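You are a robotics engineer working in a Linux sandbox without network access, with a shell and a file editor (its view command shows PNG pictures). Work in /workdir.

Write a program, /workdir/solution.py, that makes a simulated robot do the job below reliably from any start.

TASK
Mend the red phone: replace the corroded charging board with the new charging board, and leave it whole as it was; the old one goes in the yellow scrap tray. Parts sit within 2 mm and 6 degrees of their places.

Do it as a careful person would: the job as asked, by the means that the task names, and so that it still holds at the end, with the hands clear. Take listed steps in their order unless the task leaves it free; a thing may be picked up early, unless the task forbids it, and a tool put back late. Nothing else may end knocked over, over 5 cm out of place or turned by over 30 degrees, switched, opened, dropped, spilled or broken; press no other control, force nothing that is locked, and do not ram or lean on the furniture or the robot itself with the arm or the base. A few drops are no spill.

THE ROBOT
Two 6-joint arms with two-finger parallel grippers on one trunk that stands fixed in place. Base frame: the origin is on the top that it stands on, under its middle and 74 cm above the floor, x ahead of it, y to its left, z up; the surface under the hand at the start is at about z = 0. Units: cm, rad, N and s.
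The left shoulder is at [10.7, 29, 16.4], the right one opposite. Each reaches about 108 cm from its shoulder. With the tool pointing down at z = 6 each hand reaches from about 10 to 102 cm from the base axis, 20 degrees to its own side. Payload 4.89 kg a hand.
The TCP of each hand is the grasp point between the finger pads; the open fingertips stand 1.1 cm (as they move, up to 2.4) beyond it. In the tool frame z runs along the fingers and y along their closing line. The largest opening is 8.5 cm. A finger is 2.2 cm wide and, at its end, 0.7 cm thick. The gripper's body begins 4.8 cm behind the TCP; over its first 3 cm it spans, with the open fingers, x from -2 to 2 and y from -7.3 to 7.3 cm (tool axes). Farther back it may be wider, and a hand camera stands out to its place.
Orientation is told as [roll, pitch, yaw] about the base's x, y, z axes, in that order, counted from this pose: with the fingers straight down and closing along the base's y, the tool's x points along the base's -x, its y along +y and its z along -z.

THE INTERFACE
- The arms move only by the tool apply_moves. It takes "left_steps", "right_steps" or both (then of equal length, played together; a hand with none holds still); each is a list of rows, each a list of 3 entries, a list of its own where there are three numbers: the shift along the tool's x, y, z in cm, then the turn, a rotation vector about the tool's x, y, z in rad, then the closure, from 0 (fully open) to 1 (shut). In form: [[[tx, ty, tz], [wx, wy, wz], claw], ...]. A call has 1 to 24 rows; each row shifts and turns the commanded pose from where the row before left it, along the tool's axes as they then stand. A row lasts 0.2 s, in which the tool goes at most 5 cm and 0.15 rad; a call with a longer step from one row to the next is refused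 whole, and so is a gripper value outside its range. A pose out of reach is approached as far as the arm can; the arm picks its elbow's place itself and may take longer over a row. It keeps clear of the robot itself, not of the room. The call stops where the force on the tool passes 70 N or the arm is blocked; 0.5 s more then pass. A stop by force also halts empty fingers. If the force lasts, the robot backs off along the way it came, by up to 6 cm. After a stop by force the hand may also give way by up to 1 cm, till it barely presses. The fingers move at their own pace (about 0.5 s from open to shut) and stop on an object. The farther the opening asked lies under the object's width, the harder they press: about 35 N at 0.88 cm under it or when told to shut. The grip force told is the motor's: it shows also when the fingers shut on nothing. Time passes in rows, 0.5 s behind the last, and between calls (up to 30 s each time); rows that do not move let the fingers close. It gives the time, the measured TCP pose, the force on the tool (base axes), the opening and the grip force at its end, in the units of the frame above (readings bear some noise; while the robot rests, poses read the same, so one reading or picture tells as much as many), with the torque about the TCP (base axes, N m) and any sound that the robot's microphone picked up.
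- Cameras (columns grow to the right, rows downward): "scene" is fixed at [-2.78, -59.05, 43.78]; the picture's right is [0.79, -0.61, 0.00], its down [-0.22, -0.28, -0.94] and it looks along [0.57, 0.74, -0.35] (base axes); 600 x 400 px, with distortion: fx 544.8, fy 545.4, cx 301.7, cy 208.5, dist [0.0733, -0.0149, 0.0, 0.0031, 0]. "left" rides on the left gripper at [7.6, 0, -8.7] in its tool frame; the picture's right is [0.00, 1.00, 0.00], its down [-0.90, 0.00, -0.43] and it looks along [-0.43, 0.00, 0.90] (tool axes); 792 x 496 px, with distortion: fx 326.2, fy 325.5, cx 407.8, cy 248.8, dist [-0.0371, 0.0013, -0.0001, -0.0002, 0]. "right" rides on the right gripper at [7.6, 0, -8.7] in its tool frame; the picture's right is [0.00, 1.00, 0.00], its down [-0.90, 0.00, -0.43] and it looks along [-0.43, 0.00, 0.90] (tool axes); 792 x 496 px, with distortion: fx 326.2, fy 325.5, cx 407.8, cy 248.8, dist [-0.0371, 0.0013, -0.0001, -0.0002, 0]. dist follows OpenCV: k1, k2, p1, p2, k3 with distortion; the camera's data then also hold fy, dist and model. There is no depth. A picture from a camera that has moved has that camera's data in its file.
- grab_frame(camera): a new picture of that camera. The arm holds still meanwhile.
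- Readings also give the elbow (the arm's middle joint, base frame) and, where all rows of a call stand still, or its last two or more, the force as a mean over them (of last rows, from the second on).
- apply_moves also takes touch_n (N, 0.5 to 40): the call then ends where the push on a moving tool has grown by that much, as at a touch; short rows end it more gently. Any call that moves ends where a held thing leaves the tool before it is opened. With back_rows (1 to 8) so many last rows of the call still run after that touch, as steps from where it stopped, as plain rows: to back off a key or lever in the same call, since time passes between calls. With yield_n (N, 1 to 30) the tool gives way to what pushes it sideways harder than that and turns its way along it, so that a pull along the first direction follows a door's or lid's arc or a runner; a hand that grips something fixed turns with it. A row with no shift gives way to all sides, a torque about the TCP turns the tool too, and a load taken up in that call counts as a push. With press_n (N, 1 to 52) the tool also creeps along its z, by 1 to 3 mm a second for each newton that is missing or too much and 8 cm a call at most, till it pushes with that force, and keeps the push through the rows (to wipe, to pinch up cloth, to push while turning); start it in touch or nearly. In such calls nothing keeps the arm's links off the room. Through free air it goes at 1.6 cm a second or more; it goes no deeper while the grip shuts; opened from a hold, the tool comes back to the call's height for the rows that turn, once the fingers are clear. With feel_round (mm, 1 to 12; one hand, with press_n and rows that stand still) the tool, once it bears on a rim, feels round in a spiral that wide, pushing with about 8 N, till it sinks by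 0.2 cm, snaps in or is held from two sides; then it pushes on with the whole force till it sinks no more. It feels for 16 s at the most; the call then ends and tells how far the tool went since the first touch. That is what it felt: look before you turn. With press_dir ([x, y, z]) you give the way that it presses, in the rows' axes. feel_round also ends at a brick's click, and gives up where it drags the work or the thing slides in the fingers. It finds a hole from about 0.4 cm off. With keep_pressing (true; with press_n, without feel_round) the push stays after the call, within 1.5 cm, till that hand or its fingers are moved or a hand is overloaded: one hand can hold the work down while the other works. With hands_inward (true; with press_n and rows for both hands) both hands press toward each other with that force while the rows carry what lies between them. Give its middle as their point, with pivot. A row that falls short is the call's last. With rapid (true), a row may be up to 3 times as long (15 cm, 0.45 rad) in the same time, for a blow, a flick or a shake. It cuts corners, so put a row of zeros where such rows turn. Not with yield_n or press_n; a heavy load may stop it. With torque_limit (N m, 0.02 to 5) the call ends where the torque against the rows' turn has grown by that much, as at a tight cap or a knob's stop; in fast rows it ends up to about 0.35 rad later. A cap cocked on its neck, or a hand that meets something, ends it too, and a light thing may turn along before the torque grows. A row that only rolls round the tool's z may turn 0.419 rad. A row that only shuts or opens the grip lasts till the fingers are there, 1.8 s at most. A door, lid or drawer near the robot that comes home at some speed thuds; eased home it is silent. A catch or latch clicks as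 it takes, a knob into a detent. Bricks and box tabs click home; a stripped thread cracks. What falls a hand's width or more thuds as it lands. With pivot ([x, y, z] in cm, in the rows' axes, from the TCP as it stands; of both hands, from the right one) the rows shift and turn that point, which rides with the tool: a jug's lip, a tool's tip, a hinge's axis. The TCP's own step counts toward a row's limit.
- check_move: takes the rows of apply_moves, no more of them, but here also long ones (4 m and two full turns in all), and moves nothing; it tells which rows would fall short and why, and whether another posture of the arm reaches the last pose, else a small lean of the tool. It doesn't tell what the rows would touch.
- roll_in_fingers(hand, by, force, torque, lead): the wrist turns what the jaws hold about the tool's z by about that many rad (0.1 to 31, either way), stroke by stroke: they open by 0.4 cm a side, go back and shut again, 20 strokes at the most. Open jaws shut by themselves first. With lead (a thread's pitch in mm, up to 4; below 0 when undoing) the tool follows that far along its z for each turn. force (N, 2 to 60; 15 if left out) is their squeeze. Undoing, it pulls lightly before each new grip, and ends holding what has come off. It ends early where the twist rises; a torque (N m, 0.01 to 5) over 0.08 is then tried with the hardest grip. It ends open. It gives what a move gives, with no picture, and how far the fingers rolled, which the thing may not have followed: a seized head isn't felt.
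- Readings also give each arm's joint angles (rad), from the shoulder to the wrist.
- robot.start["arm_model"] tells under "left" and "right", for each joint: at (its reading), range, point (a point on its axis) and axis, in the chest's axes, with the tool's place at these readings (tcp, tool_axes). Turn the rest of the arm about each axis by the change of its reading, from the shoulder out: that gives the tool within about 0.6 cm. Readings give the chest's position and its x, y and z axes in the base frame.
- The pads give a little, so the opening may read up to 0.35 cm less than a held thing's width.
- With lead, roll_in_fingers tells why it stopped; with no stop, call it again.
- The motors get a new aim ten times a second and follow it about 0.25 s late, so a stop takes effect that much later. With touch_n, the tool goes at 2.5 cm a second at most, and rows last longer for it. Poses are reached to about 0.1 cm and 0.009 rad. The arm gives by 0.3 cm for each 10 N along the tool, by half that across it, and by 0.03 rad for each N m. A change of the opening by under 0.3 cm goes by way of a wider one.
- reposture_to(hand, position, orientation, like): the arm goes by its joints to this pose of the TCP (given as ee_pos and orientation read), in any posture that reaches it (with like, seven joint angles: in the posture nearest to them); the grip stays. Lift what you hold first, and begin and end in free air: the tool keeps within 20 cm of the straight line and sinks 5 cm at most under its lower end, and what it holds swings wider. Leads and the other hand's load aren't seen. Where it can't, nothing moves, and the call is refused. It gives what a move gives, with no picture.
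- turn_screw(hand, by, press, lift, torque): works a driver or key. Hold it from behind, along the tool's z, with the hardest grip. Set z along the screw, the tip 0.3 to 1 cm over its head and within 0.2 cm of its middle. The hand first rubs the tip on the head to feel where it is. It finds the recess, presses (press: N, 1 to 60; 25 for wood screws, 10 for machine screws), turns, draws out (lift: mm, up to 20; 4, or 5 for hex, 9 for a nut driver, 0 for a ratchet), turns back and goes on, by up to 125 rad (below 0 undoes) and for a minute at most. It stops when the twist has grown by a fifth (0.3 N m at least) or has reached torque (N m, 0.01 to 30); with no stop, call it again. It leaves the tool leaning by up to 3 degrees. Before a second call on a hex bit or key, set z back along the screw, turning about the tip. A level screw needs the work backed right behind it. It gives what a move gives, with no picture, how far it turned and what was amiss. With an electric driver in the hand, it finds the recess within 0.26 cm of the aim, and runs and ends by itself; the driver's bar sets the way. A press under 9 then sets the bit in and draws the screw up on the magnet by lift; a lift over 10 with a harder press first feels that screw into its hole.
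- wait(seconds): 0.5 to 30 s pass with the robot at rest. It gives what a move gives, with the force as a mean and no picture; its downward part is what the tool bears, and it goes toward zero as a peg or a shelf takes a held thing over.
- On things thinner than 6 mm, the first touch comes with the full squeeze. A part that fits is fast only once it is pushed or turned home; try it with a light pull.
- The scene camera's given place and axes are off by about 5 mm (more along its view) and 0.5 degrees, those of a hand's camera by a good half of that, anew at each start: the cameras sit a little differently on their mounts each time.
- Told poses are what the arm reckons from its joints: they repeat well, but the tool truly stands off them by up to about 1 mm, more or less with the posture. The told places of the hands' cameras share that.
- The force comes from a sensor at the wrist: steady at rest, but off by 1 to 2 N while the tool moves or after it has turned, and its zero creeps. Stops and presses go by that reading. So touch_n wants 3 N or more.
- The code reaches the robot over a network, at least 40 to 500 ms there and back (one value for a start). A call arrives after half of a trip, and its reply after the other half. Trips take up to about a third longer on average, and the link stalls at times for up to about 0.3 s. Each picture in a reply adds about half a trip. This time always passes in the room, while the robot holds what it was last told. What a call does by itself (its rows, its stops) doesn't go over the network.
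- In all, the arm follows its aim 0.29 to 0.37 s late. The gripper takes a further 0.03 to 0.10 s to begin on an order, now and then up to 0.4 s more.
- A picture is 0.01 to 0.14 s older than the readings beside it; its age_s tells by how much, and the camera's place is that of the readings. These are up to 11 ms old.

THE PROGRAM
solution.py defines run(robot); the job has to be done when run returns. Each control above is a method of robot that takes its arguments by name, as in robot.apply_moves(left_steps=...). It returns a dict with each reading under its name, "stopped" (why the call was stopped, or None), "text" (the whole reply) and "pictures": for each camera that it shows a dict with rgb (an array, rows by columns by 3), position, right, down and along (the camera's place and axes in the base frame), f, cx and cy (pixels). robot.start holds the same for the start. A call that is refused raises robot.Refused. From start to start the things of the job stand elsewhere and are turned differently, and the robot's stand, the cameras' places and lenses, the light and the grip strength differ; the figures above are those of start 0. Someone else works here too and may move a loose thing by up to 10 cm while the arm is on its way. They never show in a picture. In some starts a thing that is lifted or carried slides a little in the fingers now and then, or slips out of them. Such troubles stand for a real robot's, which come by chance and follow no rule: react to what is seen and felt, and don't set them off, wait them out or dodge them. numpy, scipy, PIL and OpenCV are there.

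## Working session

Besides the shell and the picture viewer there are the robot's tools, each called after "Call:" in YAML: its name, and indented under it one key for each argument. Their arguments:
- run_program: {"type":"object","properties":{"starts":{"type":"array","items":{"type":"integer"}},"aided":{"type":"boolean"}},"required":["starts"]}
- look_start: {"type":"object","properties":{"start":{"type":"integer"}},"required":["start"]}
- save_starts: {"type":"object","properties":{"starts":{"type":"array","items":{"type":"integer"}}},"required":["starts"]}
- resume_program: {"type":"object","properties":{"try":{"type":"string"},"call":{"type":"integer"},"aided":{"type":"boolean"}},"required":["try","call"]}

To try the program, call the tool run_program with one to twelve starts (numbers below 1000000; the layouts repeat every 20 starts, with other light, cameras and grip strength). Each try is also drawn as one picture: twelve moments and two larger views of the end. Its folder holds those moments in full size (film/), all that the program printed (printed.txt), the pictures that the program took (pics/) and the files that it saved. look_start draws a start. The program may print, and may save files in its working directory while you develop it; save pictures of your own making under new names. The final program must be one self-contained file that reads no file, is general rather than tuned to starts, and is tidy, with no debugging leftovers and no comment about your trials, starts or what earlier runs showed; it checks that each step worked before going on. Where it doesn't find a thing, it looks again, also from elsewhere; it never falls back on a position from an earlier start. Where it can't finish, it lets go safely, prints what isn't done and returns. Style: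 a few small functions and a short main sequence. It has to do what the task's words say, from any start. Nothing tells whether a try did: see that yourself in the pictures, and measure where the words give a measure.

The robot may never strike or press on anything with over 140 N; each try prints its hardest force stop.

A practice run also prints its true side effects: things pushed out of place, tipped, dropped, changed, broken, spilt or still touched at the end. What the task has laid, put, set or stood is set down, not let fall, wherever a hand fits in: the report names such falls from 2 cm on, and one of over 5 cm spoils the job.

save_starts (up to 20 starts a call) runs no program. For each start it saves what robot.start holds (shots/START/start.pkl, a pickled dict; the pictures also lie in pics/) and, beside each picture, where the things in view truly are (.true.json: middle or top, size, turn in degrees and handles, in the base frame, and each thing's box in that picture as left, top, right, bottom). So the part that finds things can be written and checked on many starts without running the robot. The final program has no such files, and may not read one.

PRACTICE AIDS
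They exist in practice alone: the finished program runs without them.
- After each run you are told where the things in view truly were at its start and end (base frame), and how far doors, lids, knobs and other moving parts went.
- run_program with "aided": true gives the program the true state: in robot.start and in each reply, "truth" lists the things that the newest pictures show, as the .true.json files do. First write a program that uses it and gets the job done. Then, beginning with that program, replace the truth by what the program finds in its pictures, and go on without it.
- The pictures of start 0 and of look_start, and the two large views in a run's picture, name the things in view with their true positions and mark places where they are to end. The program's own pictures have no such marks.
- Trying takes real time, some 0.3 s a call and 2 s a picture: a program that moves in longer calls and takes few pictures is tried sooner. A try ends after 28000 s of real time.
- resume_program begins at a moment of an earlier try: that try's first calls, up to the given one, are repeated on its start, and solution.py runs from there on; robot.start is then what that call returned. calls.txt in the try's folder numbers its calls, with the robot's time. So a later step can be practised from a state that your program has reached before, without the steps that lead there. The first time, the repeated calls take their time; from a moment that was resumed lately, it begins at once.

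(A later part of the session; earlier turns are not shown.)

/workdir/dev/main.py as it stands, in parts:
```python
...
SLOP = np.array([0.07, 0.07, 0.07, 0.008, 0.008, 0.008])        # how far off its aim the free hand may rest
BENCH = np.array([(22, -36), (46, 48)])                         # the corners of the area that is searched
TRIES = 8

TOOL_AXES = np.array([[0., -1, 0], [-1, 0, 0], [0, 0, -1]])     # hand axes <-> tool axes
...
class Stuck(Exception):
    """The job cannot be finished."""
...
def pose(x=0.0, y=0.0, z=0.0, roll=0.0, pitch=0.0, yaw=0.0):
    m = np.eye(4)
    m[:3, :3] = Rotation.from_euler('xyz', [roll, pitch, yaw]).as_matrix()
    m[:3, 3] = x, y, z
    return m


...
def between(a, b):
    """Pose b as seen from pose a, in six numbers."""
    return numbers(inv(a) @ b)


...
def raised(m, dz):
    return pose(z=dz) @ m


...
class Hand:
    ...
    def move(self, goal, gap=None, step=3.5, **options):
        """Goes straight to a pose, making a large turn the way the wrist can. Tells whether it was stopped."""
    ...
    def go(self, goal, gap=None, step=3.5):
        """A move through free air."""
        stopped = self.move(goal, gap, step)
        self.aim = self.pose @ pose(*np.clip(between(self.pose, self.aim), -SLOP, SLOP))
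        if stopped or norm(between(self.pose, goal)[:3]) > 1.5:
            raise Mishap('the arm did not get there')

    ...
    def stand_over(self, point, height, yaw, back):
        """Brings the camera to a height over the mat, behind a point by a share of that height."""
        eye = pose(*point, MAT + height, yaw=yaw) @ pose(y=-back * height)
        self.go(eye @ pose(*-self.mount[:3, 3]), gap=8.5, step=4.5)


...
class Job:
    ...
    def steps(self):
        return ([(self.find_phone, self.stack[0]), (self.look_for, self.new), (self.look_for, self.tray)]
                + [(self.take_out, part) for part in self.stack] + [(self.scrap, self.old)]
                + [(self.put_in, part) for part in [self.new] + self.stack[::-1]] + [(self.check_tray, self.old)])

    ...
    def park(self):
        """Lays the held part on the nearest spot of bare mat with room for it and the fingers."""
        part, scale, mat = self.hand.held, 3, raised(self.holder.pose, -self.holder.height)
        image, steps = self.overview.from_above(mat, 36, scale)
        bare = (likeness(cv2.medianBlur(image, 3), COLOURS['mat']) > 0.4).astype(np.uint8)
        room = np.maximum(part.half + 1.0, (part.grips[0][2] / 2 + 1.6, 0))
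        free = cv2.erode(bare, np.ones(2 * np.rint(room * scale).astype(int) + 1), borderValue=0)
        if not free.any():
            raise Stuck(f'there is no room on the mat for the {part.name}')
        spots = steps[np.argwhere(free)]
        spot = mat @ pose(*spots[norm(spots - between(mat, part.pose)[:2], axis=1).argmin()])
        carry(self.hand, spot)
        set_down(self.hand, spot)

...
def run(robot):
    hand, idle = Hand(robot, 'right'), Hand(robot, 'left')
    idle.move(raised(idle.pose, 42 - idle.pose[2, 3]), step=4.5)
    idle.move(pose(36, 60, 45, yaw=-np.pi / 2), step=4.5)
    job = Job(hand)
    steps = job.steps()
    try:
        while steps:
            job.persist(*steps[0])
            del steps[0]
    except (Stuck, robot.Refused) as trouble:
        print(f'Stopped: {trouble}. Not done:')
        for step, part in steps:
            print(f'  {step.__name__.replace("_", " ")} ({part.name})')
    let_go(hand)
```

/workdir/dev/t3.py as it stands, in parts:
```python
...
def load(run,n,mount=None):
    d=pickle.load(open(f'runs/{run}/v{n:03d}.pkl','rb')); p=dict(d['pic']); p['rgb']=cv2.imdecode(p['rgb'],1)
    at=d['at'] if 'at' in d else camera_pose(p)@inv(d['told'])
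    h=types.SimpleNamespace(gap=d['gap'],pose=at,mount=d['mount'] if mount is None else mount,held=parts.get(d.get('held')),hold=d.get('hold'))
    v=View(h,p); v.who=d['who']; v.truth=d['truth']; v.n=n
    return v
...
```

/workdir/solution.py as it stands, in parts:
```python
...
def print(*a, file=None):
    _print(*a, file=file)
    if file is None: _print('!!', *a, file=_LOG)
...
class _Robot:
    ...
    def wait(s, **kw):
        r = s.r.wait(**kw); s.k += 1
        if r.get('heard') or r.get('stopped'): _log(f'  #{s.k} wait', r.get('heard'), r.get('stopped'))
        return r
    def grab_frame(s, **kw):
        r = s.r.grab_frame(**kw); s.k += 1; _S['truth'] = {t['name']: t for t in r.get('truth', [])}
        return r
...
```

```bash
cd /workdir; sed -n 422,440p dev/main.py; cat runs/015_start1/log.txt | cut -c1-260
```

```text
    def move(self, goal, gap=None, step=3.5, **options):
        """Goes straight to a pose, making a large turn the way the wrist can. Tells whether it was stopped."""
        start, claw = numbers(self.aim), self.claw if gap is None else 1 - gap / 8.5
        change = numbers(goal) - start
        change[5] = (change[5] + np.pi) % (2 * np.pi) - np.pi
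        if abs(change[5]) > 0.5 and abs(self.wrist - change[5]) > np.pi:
            change[5] -= np.copysign(2 * np.pi, change[5])
        count = int(max(norm(change[:3]) / step, norm(change[3:]) / 0.13)) + 1
        path = [(pose(*(start + change * (i + 1) / count)), claw) for i in range(count)]
        return any(self.send(path[i:i + 24], **options) for i in range(0, count, 24))

    def go(self, goal, gap=None, step=3.5):
        """A move through free air."""
        stopped = self.move(goal, gap, step)
        self.aim = self.pose @ pose(*np.clip(between(self.pose, self.aim), -SLOP, SLOP))
        if stopped or norm(between(self.pose, goal)[:3]) > 1.5:
            raise Mishap('the arm did not get there')

  #1 1.1  n=2 [48.54, 27.96, 42.05] [0.0, -0.003, 0.0] F [-0.3, -0.1, -0.2] gap 8.51 0.0  
  #2 3.4  n=8 [35.93, 59.97, 45.09] [-0.004, -0.003, -0.001] F [0.0, 0.3, 0.1] gap 8.51 0.2  
== find_phone back shell t=3.4
  #3 6.8 find_phone/locate/sight/go n=13 [34.05, 3.84, 20.11] [0.002, -0.002, 1.571] F [-2.8, -1.7, 3.9] gap 8.51 0.1  
 FIT v1 back shell find_phone/locate/sight [33.826  8.537  3.798  0.005 -0.01  -0.003] [0.79] hand [ -0.262   4.736 -16.312   0.005] TRUE [33.8, 8.5, 3.9] -90.0 0 0.4s
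  #6 10.2 find_phone/locate/sight/go n=2 [33.85, 6.09, 14.5] [0.002, 0.004, 1.569] F [-3.0, -1.1, 3.4] gap 8.51 0.1  
  #9 12.6 find_phone/locate/sight/go n=2 [33.87, 15.04, 14.51] [0.002, 0.005, 1.569] F [-3.2, -1.8, 3.0] gap 8.51 0.1  
 FIT v3 back shell find_phone/locate/sight [33.793  8.56   3.807  0.003 -0.007 -0.003] [0.73, 0.86] hand [ -0.046  -6.47  -10.713   0.003] TRUE [33.8, 8.5, 3.9] -90.0 0 1.1s
  #12 18.4 find_phone/go n=12 [33.8, 8.5, 10.12] [0.003, 0.0, 0.07] F [0.0, -0.2, 0.1] gap 8.51 0.1  
  #15 22.9 find_phone/go n=12 [33.74, 9.53, 11.09] [-0.007, -0.302, 1.573] F [-3.9, -1.7, 3.0] gap 8.51 0.0  
  #18 26.6 find_phone/go n=8 [33.79, 9.53, 10.09] [-0.002, 0.002, 2.468] F [-4.3, -1.8, 4.1] gap 8.51 0.0  
  #21 30.0 find_phone/go n=7 [33.8, 10.56, 9.1] [-0.004, 0.002, 1.565] F [-2.8, -1.0, 3.2] gap 8.51 0.1  
MOUNT [ 0.128 -7.728  8.927  2.696 -0.006 -3.14 ] holder [33.815  8.51   1.78   0.     0.    -0.003]
== look_for new board t=30.0
  #24 33.6 look_for/locate/sight/go n=7 [33.78, -18.58, 19.86] [-0.004, -0.003, 1.567] F [-2.9, -0.6, 2.5] gap 8.51 0.1  
 FIT v8 new board look_for/locate/sight [ 22.759 -14.504   1.873  -0.014   0.014   0.008] [0.81] hand [-11.099   4.081 -17.967  -0.012] TRUE [22.8, -14.5, 1.7] -90.0 0 0.7s
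  #27 38.7 look_for/locate/sight/go n=4 [22.61, -15.33, 10.63] [-0.004, 0.003, 1.568] F [-3.0, -0.3, 3.4] gap 8.51 0.0  
  #30 41.1 look_for/locate/sight/go n=2 [22.66, -7.74, 10.58] [-0.004, 0.007, 1.567] F [-3.2, -0.8, 3.9] gap 8.51 0.0  
 FIT v10 new board look_for/locate/sight [ 22.818 -14.45    1.728   0.015   0.002   0.001] [0.74, 0.8] hand [ 0.156 -6.682 -8.886  0.017] TRUE [22.8, -14.5, 1.7] -90.0 0 1.0s
== look_for scrap tray t=41.1
  #33 45.2 look_for/locate/sight/go n=5 [33.84, -18.57, 19.93] [-0.002, 0.0, 1.567] F [-3.0, -0.6, 2.5] gap 8.51 0.0  
 FIT v11 scrap tray look_for/locate/sight [ 35.214 -14.121   2.995   0.097   0.035   0.108] [0.77] hand [  1.333   4.468 -16.929   0.099] TRUE [35.2, -13.8, 1.9] -175.0 0 0.3s
  #36 48.3 look_for/locate/sight/go n=2 [35.08, -16.05, 13.41] [0.0, 0.005, 1.567] F [-2.6, -1.2, 3.4] gap 8.51 0.1  
  #39 50.7 look_for/locate/sight/go n=2 [35.12, -7.46, 13.37] [-0.003, 0.007, 1.567] F [-2.8, -1.6, 3.3] gap 8.51 0.0  
 FIT v13 scrap tray look_for/locate/sight [ 35.194 -13.769   2.844  -0.001   0.003   0.091] [0.82, 0.83] hand [  0.066  -6.258 -10.569   0.001] TRUE [35.2, -13.8, 1.9] -175.0 0 0.9s
== take_out back shell t=50.7
  #42 54.7 take_out/survey/go n=5 [33.73, 8.73, 21.91] [-0.004, 0.005, 1.567] F [-3.1, -1.5, 3.4] gap 8.51 0.1  
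 FIT v14 phone holder take_out/survey/confirm [33.776  8.499  1.78   0.     0.    -0.001] [0.93] hand [ -0.024  -0.171 -20.13    0.002] TRUE [33.8, 8.5, 2.3] -90.0 0 0.1s
  #45 57.8 take_out/pick/go n=5 [33.83, 8.86, 7.78] [-0.002, 0.002, 1.567] F [-2.6, -0.9, 3.6] gap 2.68 0.1  
 FIT v15 back shell take_out/pick/confirm [33.845  8.514  4.096 -0.    -0.001 -0.001] [0.72] hand [ 0.001 -0.339 -3.715  0.002] TRUE [33.8, 8.5, 3.9] -90.0 0 0.1s
  #48 60.1 take_out/pick/settle/go n=1 [33.94, 8.85, 7.03] [-0.004, 0.002, 1.567] F [-3.0, -0.8, 3.4] gap 2.68 0.0  
  #49 61.0 take_out/pick/settle/go n=1 [33.86, 8.87, 6.93] [-0.004, 0.002, 1.567] F [-3.1, -1.4, 3.8] gap 2.68 0.0  
  #50 62.7 take_out/pick/feel_down n=5 [33.85, 8.84, 6.53] [-0.002, 0.002, 1.567] F [-0.7, 0.4, 1.3] gap 2.68 0.1  
   FEEL from [ 0.016 -0.044  0.291 -0.002 -0.003 -0.003] to [ 0.006 -0.074 -0.109]
  #51 63.7 take_out/pick n=1 [33.84, 8.97, 6.73] [-0.004, 0.002, 1.567] F [-1.0, 0.0, -0.4] gap 2.68 0.0  
 FIT v16 back shell take_out/pick/confirm [33.8    8.515  4.115  0.002 -0.001  0.   ] [0.72] hand [-0.039 -0.44  -2.615  0.004] TRUE [33.8, 8.5, 3.9] -90.0 0 0.1s
  #54 66.4 take_out/pick/grip/fingers n=3 [33.81, 8.93, 6.72] [-0.002, 0.002, 1.567] F [-0.8, 0.1, -0.1] gap 2.0 30.3  
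  #55 67.9 take_out/pick/rise/go n=4 [33.8, 8.84, 8.74] [-0.002, 0.002, 1.567] F [-0.4, -0.3, -1.6] gap 2.0 30.6 pop 
  #56 70.3 take_out/park/carry/go n=8 [33.79, 30.24, 8.7] [-0.002, 0.002, 1.567] F [-0.2, -0.4, -1.0] gap 2.0 30.3  
  #57 72.4 take_out/park/set_down n=7 [33.8, 30.24, 5.58] [-0.002, 0.0, 1.567] F [0.2, 0.6, -0.5] gap 2.0 30.8  
  #58 74.2 take_out/park/set_down n=13 [33.81, 30.22, 5.07] [-0.002, 0.0, 1.567] F [0.1, -0.2, 0.5] gap 2.0 30.1  stopped in row 6 (right hand): TOUCH
  #59 75.5 take_out/park/set_down/release/fingers n=1 [33.81, 30.22, 5.06] [-0.002, 0.0, 1.567] F [0.0, 0.3, -0.4] gap 2.68 0.1  
  #60 76.8 take_out/park/set_down/release/rise/go n=3 [33.79, 30.22, 8.32] [-0.002, 0.0, 1.567] F [-0.2, 0.0, -1.3] gap 2.68 0.0  
 FIT v17 back shell take_out/park/set_down/confirm [33.812 29.788  2.45   0.001 -0.001 -0.006] [0.8] hand [ 0.012 -0.432 -5.84   0.001] TRUE [33.8, 29.8, 2.3] -90.0 0 0.1s
PLACE back shell [ 0.025  0.016  2.335  0.    -0.     0.001]
== take_out coil t=76.8
  #63 80.1 take_out/survey/go n=6 [33.63, 8.83, 21.88] [-0.001, -0.001, 1.567] F [0.3, 0.4, -0.9] gap 8.51 0.0  
 FIT v18 phone holder take_out/survey/confirm [33.798  8.531  1.78   0.     0.    -0.001] [0.94] hand [  0.159  -0.258 -20.151   0.002] TRUE [33.8, 8.5, 2.3] -90.0 0 0.1s
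  #66 83.3 take_out/pick/go n=5 [33.78, 8.91, 6.86] [0.0, 0.004, 1.567] F [0.0, -0.1, -0.5] gap 6.45 0.2  
 FIT v19 coil take_out/pick/confirm [33.864  8.941  3.753  0.002  0.    -0.003] [0.78] hand [ 0.077  0.047 -3.117  0.004] TRUE [33.8, 8.9, 3.3] -90.0 0 0.1s
  #69 85.6 take_out/pick/settle/go n=1 [33.85, 8.89, 5.88] [0.0, 0.004, 1.567] F [0.0, -0.4, 0.0] gap 6.45 0.1  
  #70 88.7 take_out/pick/feel_down n=12 [33.83, 8.92, 4.64] [-0.002, 0.002, 1.567] F [0.1, 0.6, -0.7] gap 6.45 0.0  
   FEEL from [-0.014 -0.047  1.125 -0.006 -0.    -0.001] to [-0.034 -0.019 -0.115]
  #71 89.6 take_out/pick n=1 [33.81, 8.89, 4.98] [0.0, 0.004, 1.567] F [0.0, 0.7, -0.6] gap 6.45 0.1  
 FIT v20 coil take_out/pick/confirm [33.854  8.93   3.749  0.003  0.001 -0.004] [0.76] hand [ 0.031  0.032 -1.251  0.005] TRUE [33.8, 8.9, 3.3] -90.0 0 0.1s
  #74 92.5 take_out/pick/grip/fingers n=3 [33.8, 8.89, 5.0] [0.0, 0.002, 1.567] F [-0.3, 0.8, 0.0] gap 5.72 31.7  
  #75 94.0 take_out/pick/rise/go n=4 [33.81, 8.9, 6.72] [0.0, 0.002, 1.567] F [-0.4, 0.6, -0.9] gap 5.72 30.9 pop 
  #76 96.1 take_out/park/carry/go n=9 [27.72, 25.63, 6.61] [0.0, 0.009, 1.567] F [0.2, -0.1, -0.7] gap 5.72 31.4  
!! coil: the arm did not get there
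  #77 97.1 park/carry/go n=3 [27.72, 25.63, 6.6] [0.0, 0.009, 1.567] F [0.3, 0.0, -0.7] gap 5.72 31.2  
!! coil: the arm did not get there
  #78 98.0 park/carry/go n=3 [27.72, 25.63, 6.6] [0.0, 0.009, 1.567] F [0.2, 0.1, -1.0] gap 5.72 31.0  
!! coil: the arm did not get there
  #79 98.9 park/carry/go n=3 [27.72, 25.63, 6.6] [0.0, 0.009, 1.567] F [0.2, 0.1, -0.7] gap 5.72 30.6  
!! coil: the arm did not get there
  #80 99.8 park/carry/go n=3 [27.72, 25.63, 6.6] [0.0, 0.009, 1.567] F [0.1, 0.0, -0.5] gap 5.72 31.0  
!! coil: the arm did not get there
  #81 100.8 park/carry/go n=3 [27.72, 25.63, 6.6] [0.0, 0.009, 1.567] F [0.3, 0.1, -0.8] gap 5.72 31.7  
!! coil: the arm did not get there
  #82 101.7 park/carry/go n=3 [27.72, 25.63, 6.6] [0.0, 0.009, 1.567] F [0.0, 0.0, -0.7] gap 5.72 31.5  
!! coil: the arm did not get there
  #83 102.6 park/carry/go n=3 [27.72, 25.63, 6.6] [0.0, 0.009, 1.567] F [0.0, 0.1, -0.7] gap 5.72 31.4  
!! coil: the arm did not get there
!! Stopped: the coil gave trouble 8 times. Not done:
!!   take out (coil)
!!   take out (connector cover)
!!   take out (speaker)
!!   take out (flex strip)
!!   scrap (corroded board)
!!   put in (new board)
!!   put in (flex strip)
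!!   put in (speaker)
!!   put in (connector cover)
!!   put in (coil)
!!   put in (back shell)
!!   check tray (corroded board)
  #84 105.8 let_go n=24 [27.71, 25.62, 4.6] [-0.004, 0.002, 1.567] F [-0.7, -0.5, 0.4] gap 5.72 31.4  stopped in row 13 (right hand): TOUCH
  #85 106.9 let_go/release/fingers n=1 [27.71, 25.63, 4.59] [-0.002, 0.012, 1.569] F [-0.4, 0.2, 0.3] gap 6.45 0.0  
  #86 108.0 let_go/release/rise/go n=3 [27.69, 25.61, 6.28] [-0.002, 0.011, 1.567] F [-0.2, 0.1, -0.7] gap 6.45 0.2  
  #87 108.9 let_go n=6 [27.7, 25.62, 6.29] [-0.002, 0.011, 1.567] F [-0.4, 0.1, -1.0] gap 6.45 0.1  
!! END t 108.9
```

```bash
cd /workdir; ls runs/015_start1 | head -80 | tr '\n' ' '; grep -n "^ *7[67]\b" runs/015_start1/calls.txt | cut -c1-600
```

```text
calls.txt f001.pkl f003.pkl f008.pkl f010.pkl f011.pkl f013.pkl f014.pkl f015.pkl f016.pkl f017.pkl f018.pkl f019.pkl f020.pkl film film.png log.txt pics printed.txt solution.py v001.pkl v002.pkl v003.pkl v004.pkl v005.pkl v006.pkl v007.pkl v008.pkl v009.pkl v010.pkl v011.pkl v012.pkl v013.pkl v014.pkl v015.pkl v016.pkl v017.pkl v018.pkl v019.pkl v020.pkl 76:76 96.1 s apply_moves
77:77 97.1 s apply_moves
```

View /workdir/runs/015_start1/film.png

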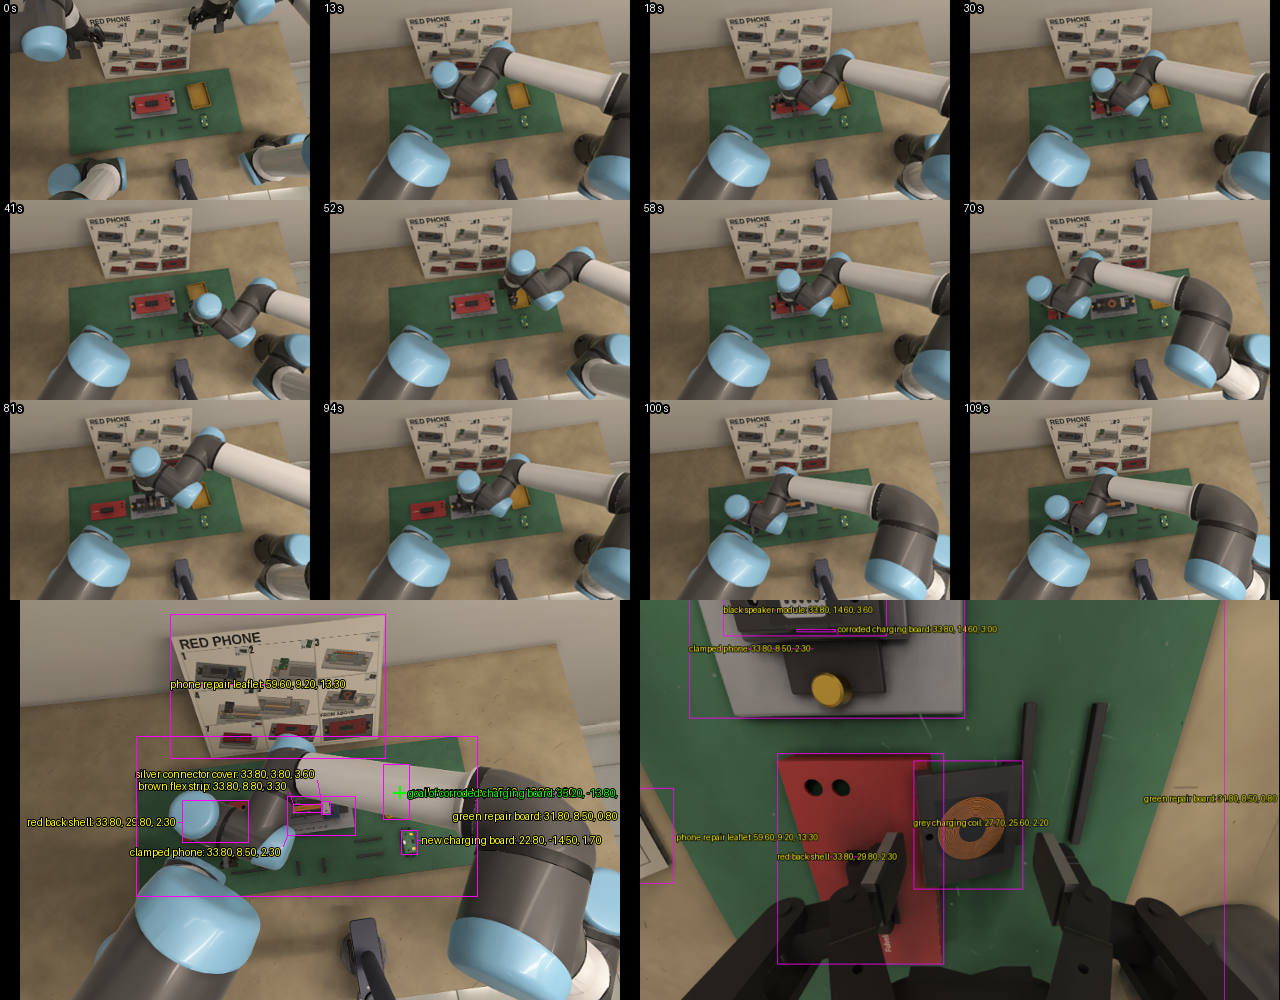

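```bash
cd /workdir; cat > dev/e12.py <<'EOF'
_run2 = run
def run(robot):
    hand = Hand(robot, 'right')
    def chk(goal):
        step = inv(hand.pose) @ goal
        turn = Rotation.from_matrix(step[:3, :3]).as_rotvec()
        r = robot.check_move(right_steps=[[(TOOL_AXES @ step[:3, 3]).tolist(), (TOOL_AXES @ turn).tolist(), 0.5]])
        return r
    r = chk(pose(24, 32, 6.7)); print({k: v for k, v in r.items() if k != 'pictures'})
    r = chk(pose(40, 20, 6.7)); print({k: v for k, v in r.items() if k != 'pictures'})
    for x in (18, 22, 26, 30, 34, 42, 50):
        print(x, ' '.join(('.' if 'fall' not in chk(pose(x, y, 4))['text'] and 'short' not in chk(pose(x, y, 4))['text'] else 'X') for y in range(-36, 60, 8)))
EOF
cat dev/main.py > solution.py; sed -e 's/^_run2 = run$//' dev/e12.py | head -10 >> solution.py; tail -12 solution.py
```

```text
            print(f'  {step.__name__.replace("_", " ")} ({part.name})')
    let_go(hand)

def run(robot):
    hand = Hand(robot, 'right')
    def chk(goal):
        step = inv(hand.pose) @ goal
        turn = Rotation.from_matrix(step[:3, :3]).as_rotvec()
        r = robot.check_move(right_steps=[[(TOOL_AXES @ step[:3, 3]).tolist(), (TOOL_AXES @ turn).tolist(), 0.5]])
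        return r
    r = chk(pose(24, 32, 6.7)); print({k: v for k, v in r.items() if k != 'pictures'})
    r = chk(pose(40, 20, 6.7)); print({k: v for k, v in r.items() if k != 'pictures'})
```

Call:
resume_program:
  try: "runs/015_start1"
  call: 75
  aided: true

```text
start 1: the program crashed; ended at 94 s after 0 calls; force stops 0; side effects: fix coil is still touched; picture: runs/016_start1/film.png
truly, at the start (base frame, cm): new charging board middle [22.8, -14.5, 1.7], turned -90.0 degrees; red back shell middle [33.8, 8.5, 3.9], turned -90.0 degrees; fix scrap top [35.2, -13.8, 1.2], turned -175.0 degrees; phone repair leaflet middle [59.6, 9.2, 13.3], turned -91.0 degrees; yellow scrap tray middle [35.2, -13.8, 1.9], turned -175.0 degrees; clamped phone middle [33.8, 8.5, 2.3], turned -90.0 degrees; green repair board middle [31.8, 8.5, 0.8], turned -90.0 degrees
truly, at the end (base frame, cm): new charging board middle [22.8, -14.5, 1.7], turned -90.0 degrees; brown flex strip middle [33.8, 8.8, 3.3], turned -90.0 degrees; black speaker module middle [33.8, 14.6, 3.6], turned -90.0 degrees; silver connector cover middle [33.8, 3.8, 3.6], turned -90.0 degrees; grey charging coil middle [33.8, 8.9, 5.0], turned -90.0 degrees; red back shell middle [33.8, 29.8, 2.3], turned -90.0 degrees; fix scrap top [35.2, -13.8, 1.2], turned -175.0 degrees; clamped phone middle [33.8, 8.5, 2.3], turned -90.0 degrees; green repair board middle [31.8, 8.5, 0.8], turned -90.0 degrees; yellow scrap tray middle [35.2, -13.8, 1.9], turned -175.0 degrees; phone repair leaflet middle [59.6, 9.2, 13.3], turned -91.0 degrees
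Traceback (most recent call last):
  File "solution.py", line 788, in run
    hand = Hand(robot, 'right')
  File "solution.py", line 396, in __init__
    self.mount = inv(self.pose) @ camera_pose(robot.start['pictures'][side])
                                              ~~~~~~~~~~~~~~~~~~~~~~~^^^^^^
KeyError: 'right'
```

```bash
cd /workdir; cat > dev/e12.py <<'EOF'

def run(robot):
    robot.start['pictures'] = robot.grab_frame(camera='right')['pictures']
    hand = Hand(robot, 'right')
    def chk(goal):
        step = inv(hand.pose) @ goal
        turn = Rotation.from_matrix(step[:3, :3]).as_rotvec()
        r = robot.check_move(right_steps=[[(TOOL_AXES @ step[:3, 3]).tolist(), (TOOL_AXES @ turn).tolist(), 0.5]])
        return r
    r = chk(pose(24, 32, 6.7)); print({k: v for k, v in r.items() if k != 'pictures'})
    r = chk(pose(40, 20, 6.7)); print({k: v for k, v in r.items() if k != 'pictures'})
    ok = r['text']
    for yaw in (0, -np.pi/2, np.pi/2, 3.1):
      print('yaw', yaw, list(range(-36, 60, 6)))
      for x in (18, 22, 26, 30, 34, 42, 50):
        print(x, ' '.join(('.' if chk(pose(x, y, 4, yaw=yaw))['text'][:20] == ok[:20] else 'X') for y in range(-36, 60, 6)))
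EOF
cat dev/main.py dev/e12.py > solution.py
```

```text
(no output)
```

Call:
resume_program:
  try: "runs/015_start1"
  call: 75
  aided: true

```text
start 1: the program ran to its end; ended at 131 s after 451 calls; force stops 0; side effects: fix coil is still touched; picture: runs/017_start1/film.png
truly, at the start (base frame, cm): new charging board middle [22.8, -14.5, 1.7], turned -90.0 degrees; red back shell middle [33.8, 8.5, 3.9], turned -90.0 degrees; fix scrap top [35.2, -13.8, 1.2], turned -175.0 degrees; phone repair leaflet middle [59.6, 9.2, 13.3], turned -91.0 degrees; yellow scrap tray middle [35.2, -13.8, 1.9], turned -175.0 degrees; clamped phone middle [33.8, 8.5, 2.3], turned -90.0 degrees; green repair board middle [31.8, 8.5, 0.8], turned -90.0 degrees
truly, at the end (base frame, cm): new charging board middle [22.8, -14.5, 1.7], turned -90.0 degrees; brown flex strip middle [33.8, 8.8, 3.3], turned -90.0 degrees; black speaker module middle [33.8, 14.6, 3.6], turned -90.0 degrees; silver connector cover middle [33.8, 3.8, 3.6], turned -90.0 degrees; grey charging coil middle [33.8, 8.9, 5.0], turned -90.0 degrees; red back shell middle [33.8, 29.8, 2.3], turned -90.0 degrees; corroded charging board middle [33.8, 14.6, 3.0], turned -90.0 degrees; fix scrap top [35.2, -13.8, 1.2], turned -175.0 degrees; clamped phone middle [33.8, 8.5, 2.3], turned -90.0 degrees; green repair board middle [31.8, 8.5, 0.8], turned -90.0 degrees; yellow scrap tray middle [35.2, -13.8, 1.9], turned -175.0 degrees; phone repair leaflet middle [59.6, 9.2, 13.3], turned -91.0 degrees
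e': 'silver connector cover', 'centre': [33.8, 3.8, 3.6], 'size': [1.8, 4.4, 0.7], 'yaw': -90.0, 'tilt': 0, 'foot_top_z': [3.2, 3.9]}, {'name': 'grey charging coil', 'centre': [33.8, 8.9, 5.0], 'size': [7.0, 5.7, 1.0], 'yaw': -90.0, 'tilt': 0, 'foot_top_z': [4.5, 5.5]}, {'name': 'red back shell', 'centre': [33.8, 29.8, 2.3], 'size': [16.2, 7.8, 2.9], 'yaw': -90.0, 'tilt': 0, 'foot_top_z': [0.8, 3.7]}, {'name': 'corroded charging board', 'centre': [33.8, 14.6, 3.0], 'size': [2.8, 5.2, 0.4], 'yaw': -90.0, 'tilt': 0, 'foot_top_z': [2.8, 3.2]}, {'name': 'fix scrap', 'top': [35.2, -13.8, 1.2], 'size': [11.4, 8.4], 'yaw': -175.0}, {'name': 'clamped phone', 'centre': [33.8, 8.5, 2.3], 'size': [22.0, 11.6, 3.0], 'yaw': -90.0, 'tilt': 0, 'foot_top_z': [0.8, 3.8]}, {'name': 'green repair board', 'centre': [31.8, 8.5, 0.8], 'size': [80.0, 32.0, 1.5], 'yaw': -90.0, 'tilt': 0, 'foot_top_z': [0.0, 1.5]}, {'name': 'yellow scrap tray', 'centre': [35.2, -13.8, 1.9], 'size': [12.0, 9.0, 2.2], 'yaw': -175.0, 'tilt': 0, 'foot_top_z': [0.8, 3.0]}, {'name': 'phone repair leaflet', 'centre': [59.6, 9.2, 13.3], 'size': [42.0, 19.3, 26.5], 'yaw': -91.0, 'tilt': 0, 'foot_top_z': [0.0, 26.5]}]}
yaw 0 [-36, -30, -24, -18, -12, -6, 0, 6, 12, 18, 24, 30, 36, 42, 48, 54]
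18 X X X . . . . . . . X X X X X X
22 X X . . . . . . . . X X X X X X
26 X X . . . . . . . . . X X X X X
30 . . . . . . . . . . . X X X X X
34 . . . . . . . . . . . . . . X X
42 . . . . . . . . . . . . . . X X
50 . . . . . . . . . . . . . X X X
yaw -1.5707963267948966 [-36, -30, -24, -18, -12, -6, 0, 6, 12, 18, 24, 30, 36, 42, 48, 54]
18 X X X . . . . . . . X X X X X X
22 X X . . . . . . . . X X X X X X
26 X X . . . . . . . . . X X X X X
30 . . . . . . . . . . . X X X X X
34 . . . . . . . . . . . X X X X X
42 . . . . . . . . . . . . . . X X
50 . . . . . . . . . . . . . X X X
yaw 1.5707963267948966 [-36, -30, -24, -18, -12, -6, 0, 6, 12, 18, 24, 30, 36, 42, 48, 54]
18 X X X . . . . . . . X X X X X X
22 X X . . . . . . . . X X X X X X
26 X X . . . . . . . . . X X X X X
30 X X . . . . . . . . . X X X X X
34 X X . . . . . . . . . . . . X X
42 X X . . . . . . . . . . . . X X
50 X X . . . . . . . . . . . X X X
yaw 3.1 [-36, -30, -24, -18, -12, -6, 0, 6, 12, 18, 24, 30, 36, 42, 48, 54]
18 X X X X X X X X X X X X X X X X
22 X X X X X X X X X X X X X X X X
26 X X X X X X X X X X X X X X X X
30 X X X X X X X X X X X X X X X X
34 X X X X X X X X X X X X X X X X
42 X X X X X X X X X X X X X X X X
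50 X X X X X X X X X X X X X X X X
```

```bash
cd /workdir; head -2 runs/017_start1/printed.txt | cut -c1-900
```

```text
{'stopped': None, 'text': 'right hand would fall short: row 1 (row 1: the arm would meet the other arm; short by 7.5 cm and 0.0 rad; no clear posture reaches the last pose from here)', 'right hand would fall short': 'row 1 (row 1: the arm would meet the other arm; short by 7.5 cm and 0.0 rad; no clear posture reaches the last pose from here)', 'truth': [{'name': 'new charging board', 'centre': [22.8, -14.5, 1.7], 'size': [2.8, 5.2, 0.4], 'yaw': -90.0, 'tilt': 0, 'foot_top_z': [1.5, 1.9]}, {'name': 'brown flex strip', 'centre': [33.8, 8.8, 3.3], 'size': [11.0, 1.3, 0.7], 'yaw': -90.0, 'tilt': 0, 'foot_top_z': [2.9, 3.7]}, {'name': 'black speaker module', 'centre': [33.8, 14.6, 3.6], 'size': [3.1, 5.6, 0.7], 'yaw': -90.0, 'tilt': 0, 'foot_top_z': [3.2, 3.9]}, {'name': 'silver connector cover', 'centre': [33.8, 3.8, 3.6], 'size': [1.8, 4.4, 0.7], 'yaw': -90.0, 'tilt': 0, 'foot_top_z': [3.2,
{'stopped': None, 'text': 'every row is in reach', 'every row is in reach': '', 'truth': [{'name': 'new charging board', 'centre': [22.8, -14.5, 1.7], 'size': [2.8, 5.2, 0.4], 'yaw': -90.0, 'tilt': 0, 'foot_top_z': [1.5, 1.9]}, {'name': 'brown flex strip', 'centre': [33.8, 8.8, 3.3], 'size': [11.0, 1.3, 0.7], 'yaw': -90.0, 'tilt': 0, 'foot_top_z': [2.9, 3.7]}, {'name': 'black speaker module', 'centre': [33.8, 14.6, 3.6], 'size': [3.1, 5.6, 0.7], 'yaw': -90.0, 'tilt': 0, 'foot_top_z': [3.2, 3.9]}, {'name': 'silver connector cover', 'centre': [33.8, 3.8, 3.6], 'size': [1.8, 4.4, 0.7], 'yaw': -90.0, 'tilt': 0, 'foot_top_z': [3.2, 3.9]}, {'name': 'grey charging coil', 'centre': [33.8, 8.9, 5.0], 'size': [7.0, 5.7, 1.0], 'yaw': -90.0, 'tilt': 0, 'foot_top_z': [4.5, 5.5]},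 {'name': 'red back shell', 'centre': [33.8, 29.8, 2.3], 'size': [16.2, 7.8, 2.9], 'yaw': -90.0, 'tilt': 0, 'foot_top_z': [
```

```bash
cd /workdir; ls shots; python3 - <<'EOF'
import json,glob,os
for s in sorted(os.listdir('shots'),key=int):
    T={}
    for f in glob.glob(f'shots/{s}/**/*.true.json',recursive=True):
        d=json.load(open(f)); d=d if isinstance(d,list) else d.get('things',d)
        for t in d: T[t['name']]=t
    g=lambda n:(T[n].get('centre',[0,0])[:2],T[n]['yaw']) if n in T else None
    print(s,'P',g('clamped phone'),'new',g('new charging board'),'tray',g('yellow scrap tray'), [n for n in T if n not in ('clamped phone','new charging board','yellow scrap tray','red back shell','fix scrap','phone repair leaflet','green repair board')])
EOF
```

```text
0
1
10
11
12
13
14
15
16
17
18
19
2
3
4
5
6
7
8
9
0 P ([38.8, 13.5], -90.0) new ([27.8, -9.5], -90.0) tray ([42.2, -5.8], 80.0) []
1 P ([33.8, 8.5], -90.0) new ([22.8, -14.5], -90.0) tray ([35.2, -13.8], -175.0) []
2 P None new ([27.8, -4.5], -90.0) tray ([43.8, -11.5], -90.0) []
3 P ([38.8, 13.5], -90.0) new ([27.8, -9.5], -90.0) tray ([43.8, -16.5], -90.0) []
4 P ([38.8, 13.5], -90.0) new ([27.8, -9.5], -90.0) tray ([43.8, -16.5], -90.0) []
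5 P ([38.8, 13.5], -90.0) new ([27.8, -9.5], -90.0) tray ([43.8, -16.5], -90.0) []
6 P ([38.8, 13.5], -90.0) new ([27.8, -9.5], -90.0) tray ([43.8, -16.5], -90.0) []
7 P ([38.8, 18.5], -90.0) new ([27.8, -4.5], -90.0) tray ([43.8, -11.5], -90.0) []
8 P ([33.8, 18.5], -90.0) new ([22.8, -4.5], -90.0) tray ([24.1, -12.8], -9.0) []
9 P ([38.8, 13.5], -90.0) new ([27.8, -9.5], -90.0) tray ([38.8, -10.8], -95.0) []
10 P ([33.8, 18.5], -90.0) new ([22.8, -4.5], -90.0) tray ([38.8, -11.5], -90.0) []
11 P ([33.8, 8.5], -90.0) new ([22.8, -14.5], -90.0) tray ([34.3, -14.1], -104.0) []
12 P ([33.8, 13.5], -90.0) new ([22.8, -9.5], -90.0) tray ([38.8, -16.5], -90.0) []
13 P ([38.8, 13.5], -90.0) new ([27.8, -9.5], -90.0) tray ([43.8, -16.5], -90.0) []
14 P ([33.8, 13.5], -90.0) new ([22.8, -9.5], -90.0) tray ([38.8, -16.5], -90.0) []
15 P ([38.8, 13.5], -90.0) new ([27.8, -9.5], -90.0) tray ([43.8, -16.5], -90.0) []
16 P ([38.8, 13.5], -90.0) new ([27.8, -9.5], -90.0) tray ([43.8, -16.5], -90.0) []
17 P ([38.8, 13.5], -90.0) new ([27.8, -9.5], -90.0) tray ([43.8, -16.5], -90.0) []
18 P ([38.8, 13.5], -90.0) new ([27.8, -9.5], -90.0) tray ([43.8, -16.5], -90.0) []
19 P ([38.8, 13.5], -90.0) new ([27.8, -9.5], -90.0) tray ([43.8, -16.5], -90.0) []
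```

View /workdir/dev/scenes0.png

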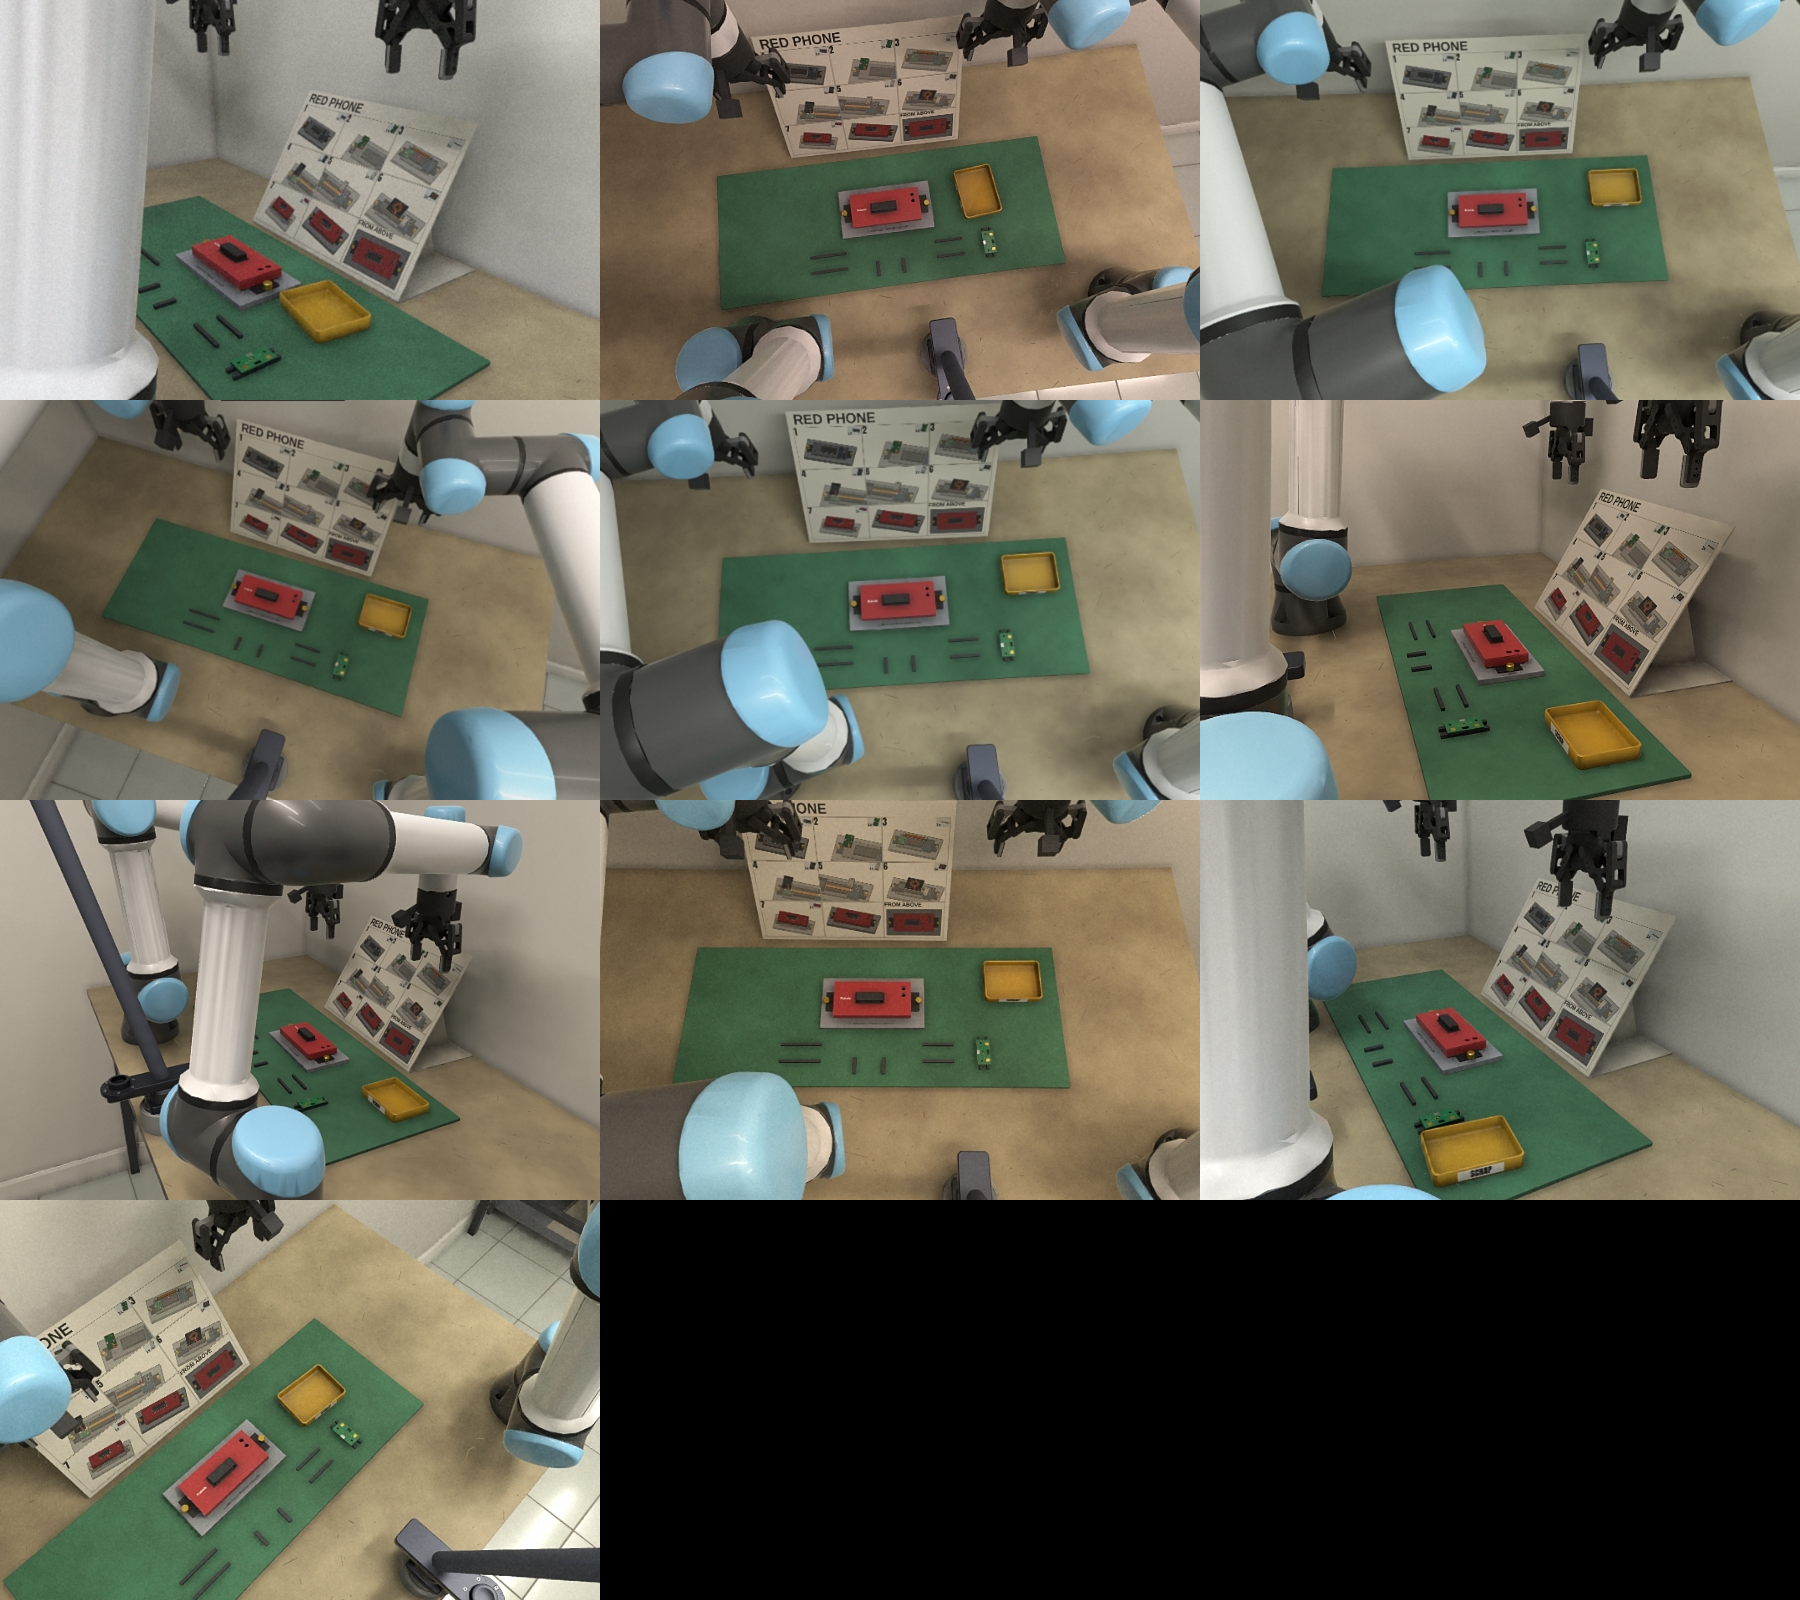

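```bash
cd /workdir; cat > dev/e12.py <<'EOF'

def run(robot):
    hand, idle = Hand(robot, 'right'), Hand(robot, 'left')
    def chk(goal):
        step = inv(hand.pose) @ goal
        turn = Rotation.from_matrix(step[:3, :3]).as_rotvec()
        r = robot.check_move(right_steps=[[(TOOL_AXES @ step[:3, 3]).tolist(), (TOOL_AXES @ turn).tolist(), 0.5]])
        return 'every row' in r['text']
    idle.move(raised(idle.pose, 42 - idle.pose[2, 3]), step=4.5)
    for k, p in enumerate([(52, 45, 45), (50, 58, 45), (36, 60, 45), (22, 62, 45), (45, 40, 62)]):
        idle.move(pose(*p, yaw=-np.pi / 2), step=4.5)
        if k == 0: hand.move(pose(40, 0, 15))
        r = robot.wait(seconds=0.5)
        print('LEFT', r['left_ee_pos'], r['left_elbow'], r['left_joint angles'])
        print('y', list(range(-6, 54, 6)))
        for x in (18, 22, 26, 30, 34, 42):
            print(x, '   '.join(' '.join(('.' if chk(pose(x, y, z)) else 'X') for y in range(-6, 54, 6)) for z in (4, 20)))
EOF
cat dev/main.py dev/e12.py > solution.py
```

```text
(no output)
```

Call:
run_program:
  starts: [1]
  aided: true

```text
start 1: the program ran to its end; ended at 69 s after 612 calls; force stops 0; side effects: none; picture: runs/018_start1/film.png
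truly, at the start (base frame, cm): new charging board middle [22.8, -14.5, 1.7], turned -90.0 degrees; red back shell middle [33.8, 8.5, 3.9], turned -90.0 degrees; fix scrap top [35.2, -13.8, 1.2], turned -175.0 degrees; phone repair leaflet middle [59.6, 9.2, 13.3], turned -91.0 degrees; yellow scrap tray middle [35.2, -13.8, 1.9], turned -175.0 degrees; clamped phone middle [33.8, 8.5, 2.3], turned -90.0 degrees; green repair board middle [31.8, 8.5, 0.8], turned -90.0 degrees
truly, at the end (base frame, cm): new charging board middle [22.8, -14.5, 1.7], turned -90.0 degrees; red back shell middle [33.8, 8.5, 3.9], turned -90.0 degrees; fix scrap top [35.2, -13.8, 1.2], turned -175.0 degrees; clamped phone middle [33.8, 8.5, 2.3], turned -90.0 degrees; green repair board middle [31.8, 8.5, 0.8], turned -90.0 degrees; yellow scrap tray middle [35.2, -13.8, 1.9], turned -175.0 degrees; phone repair leaflet middle [59.6, 9.2, 13.3], turned -91.0 degrees
LEFT [51.95, 45.02, 45.03] [2.71, 39.99, 58.67] [-0.361, -0.089, 0.0, 1.389, 1.3, 1.571, -0.361]
y [-6, 0, 6, 12, 18, 24, 30, 36, 42, 48]
18 . . . . . X X X X X   . . . . . X X X X X
22 . . . . . X X X X X   . . . . . X X X X X
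26 . . . . . . . . . .   . . . . . . . . . X
30 . . . . . . . . . X   . . . . . . . . . X
34 . . . . . . . . . X   . . . . . . . . X X
42 . . . . . . . . . X   . . . . . . . . X X
LEFT [49.98, 57.99, 44.99] [4.0, 39.7, 58.82] [-0.639, -0.07, 0.0, 1.372, 1.304, 1.571, -0.641]
y [-6, 0, 6, 12, 18, 24, 30, 36, 42, 48]
18 . . . . X X X X X X   . . . . . X X X X X
22 . . . . . X X X X X   . . . . . X X X X X
26 . . . . . . X X X X   . . . . . X X X X X
30 . . . . . . . . . X   . . . . . . . . . X
34 . . . . . . . . . X   . . . . . . . . X X
42 . . . . . . . . . X   . . . . . . . . X X
LEFT [36.01, 59.98, 44.98] [-2.21, 29.79, 56.3] [-0.934, -0.354, 0.0, 1.588, 1.236, 1.571, -0.934]
y [-6, 0, 6, 12, 18, 24, 30, 36, 42, 48]
18 . . . . . X X X X X   . . . . X X X X X X
22 . . . . . X X X X X   . . . . . X X X X X
26 . . . . . . X X X X   . . . . . X X X X X
30 . . . . . . X X X X   . . . . . . X X . X
34 . . . . . . . . . X   . . . . . . . . X X
42 . . . . . . . . . X   . . . . . . . . X X
LEFT [22.01, 62.04, 44.93] [3.81, 18.69, 51.91] [-1.447, -0.581, 0.0, 1.698, 1.117, 1.571, -1.447]
y [-6, 0, 6, 12, 18, 24, 30, 36, 42, 48]
18 . . . . . X X X X X   . . . X X X X X X X
22 . . . . . X X X X X   . . . X X X X X X X
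26 . . . . . . X X X X   . . . X X X X X X X
30 . . . . . . . X X X   . . . . X X X X X X
34 . . . . . . . . X X   . . . . . X X X X X
42 . . . . . . . . . X   . . . . . . . . X X
LEFT [45.03, 40.12, 62.06] [4.88, 40.92, 58.91] [-0.302, -0.031, 0.0, 0.829, 0.798, 1.571, -0.304]
y [-6, 0, 6, 12, 18, 24, 30, 36, 42, 48]
18 . . . . . X X X X X   . . . . . X X X X X
22 . . . . . X X X X .   . . . . . X X X X X
26 . . . . . . . . . .   . . . . . . . . . X
30 . . . . . . . . . X   . . . . . . . . . X
34 . . . . . . . . . X   . . . . . . . . X X
42 . . . . . . . . . X   . . . . . . . . X X
```

```bash
cd /workdir; python3 - <<'EOF'
s=open('dev/main.py').read()
def rep(a,b):
    global s
    assert s.count(a)==1,(a,s.count(a)); s=s.replace(a,b)
rep("""BENCH = np.array([(22, -36), (46, 48)])                         # the corners of the area that is searched
""","""BENCH = np.array([(20, -30), (46, 44)])                         # the corners of the area that is searched
HANDY = np.array([(31, -24), (60, 40)])                         # those of the area that is in easy reach
""")
rep("""    def go(self, goal, gap=None, step=3.5):""","""    def go(self, goal, gap=None, step=3.5, within=1.5):""")
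rep("norm(between(self.pose, goal)[:3]) > 1.5:","norm(between(self.pose, goal)[:3]) > within:")
rep("gap=8.5, step=4.5)","gap=8.5, step=4.5, within=np.inf)")
rep("""        if not free.any():
            raise Stuck(f'there is no room on the mat for the {part.name}')
        spots = steps[np.argwhere(free)]
        spot = mat @ pose(*spots[norm(spots - between(mat, part.pose)[:2], axis=1).argmin()])
""","""        spots = steps[np.argwhere(free)] @ mat[:2, :2].T + mat[:2, 3]
        spots = spots[(spots == np.clip(spots, *HANDY)).all(1)]
        if not len(spots):
            raise Stuck(f'there is no room on the mat for the {part.name}')
        spot = mat.copy()
        spot[:2, 3] = spots[norm(spots - part.pose[:2, 3], axis=1).argmin()]
""")
rep("pose(36, 60, 45, yaw=-np.pi / 2)","pose(50, 45, 55, yaw=-np.pi / 2)")
open('dev/main.py','w').write(s)
EOF
cat dev/main.py dev/dbg.py > solution.py
```

```text
(no output)
```

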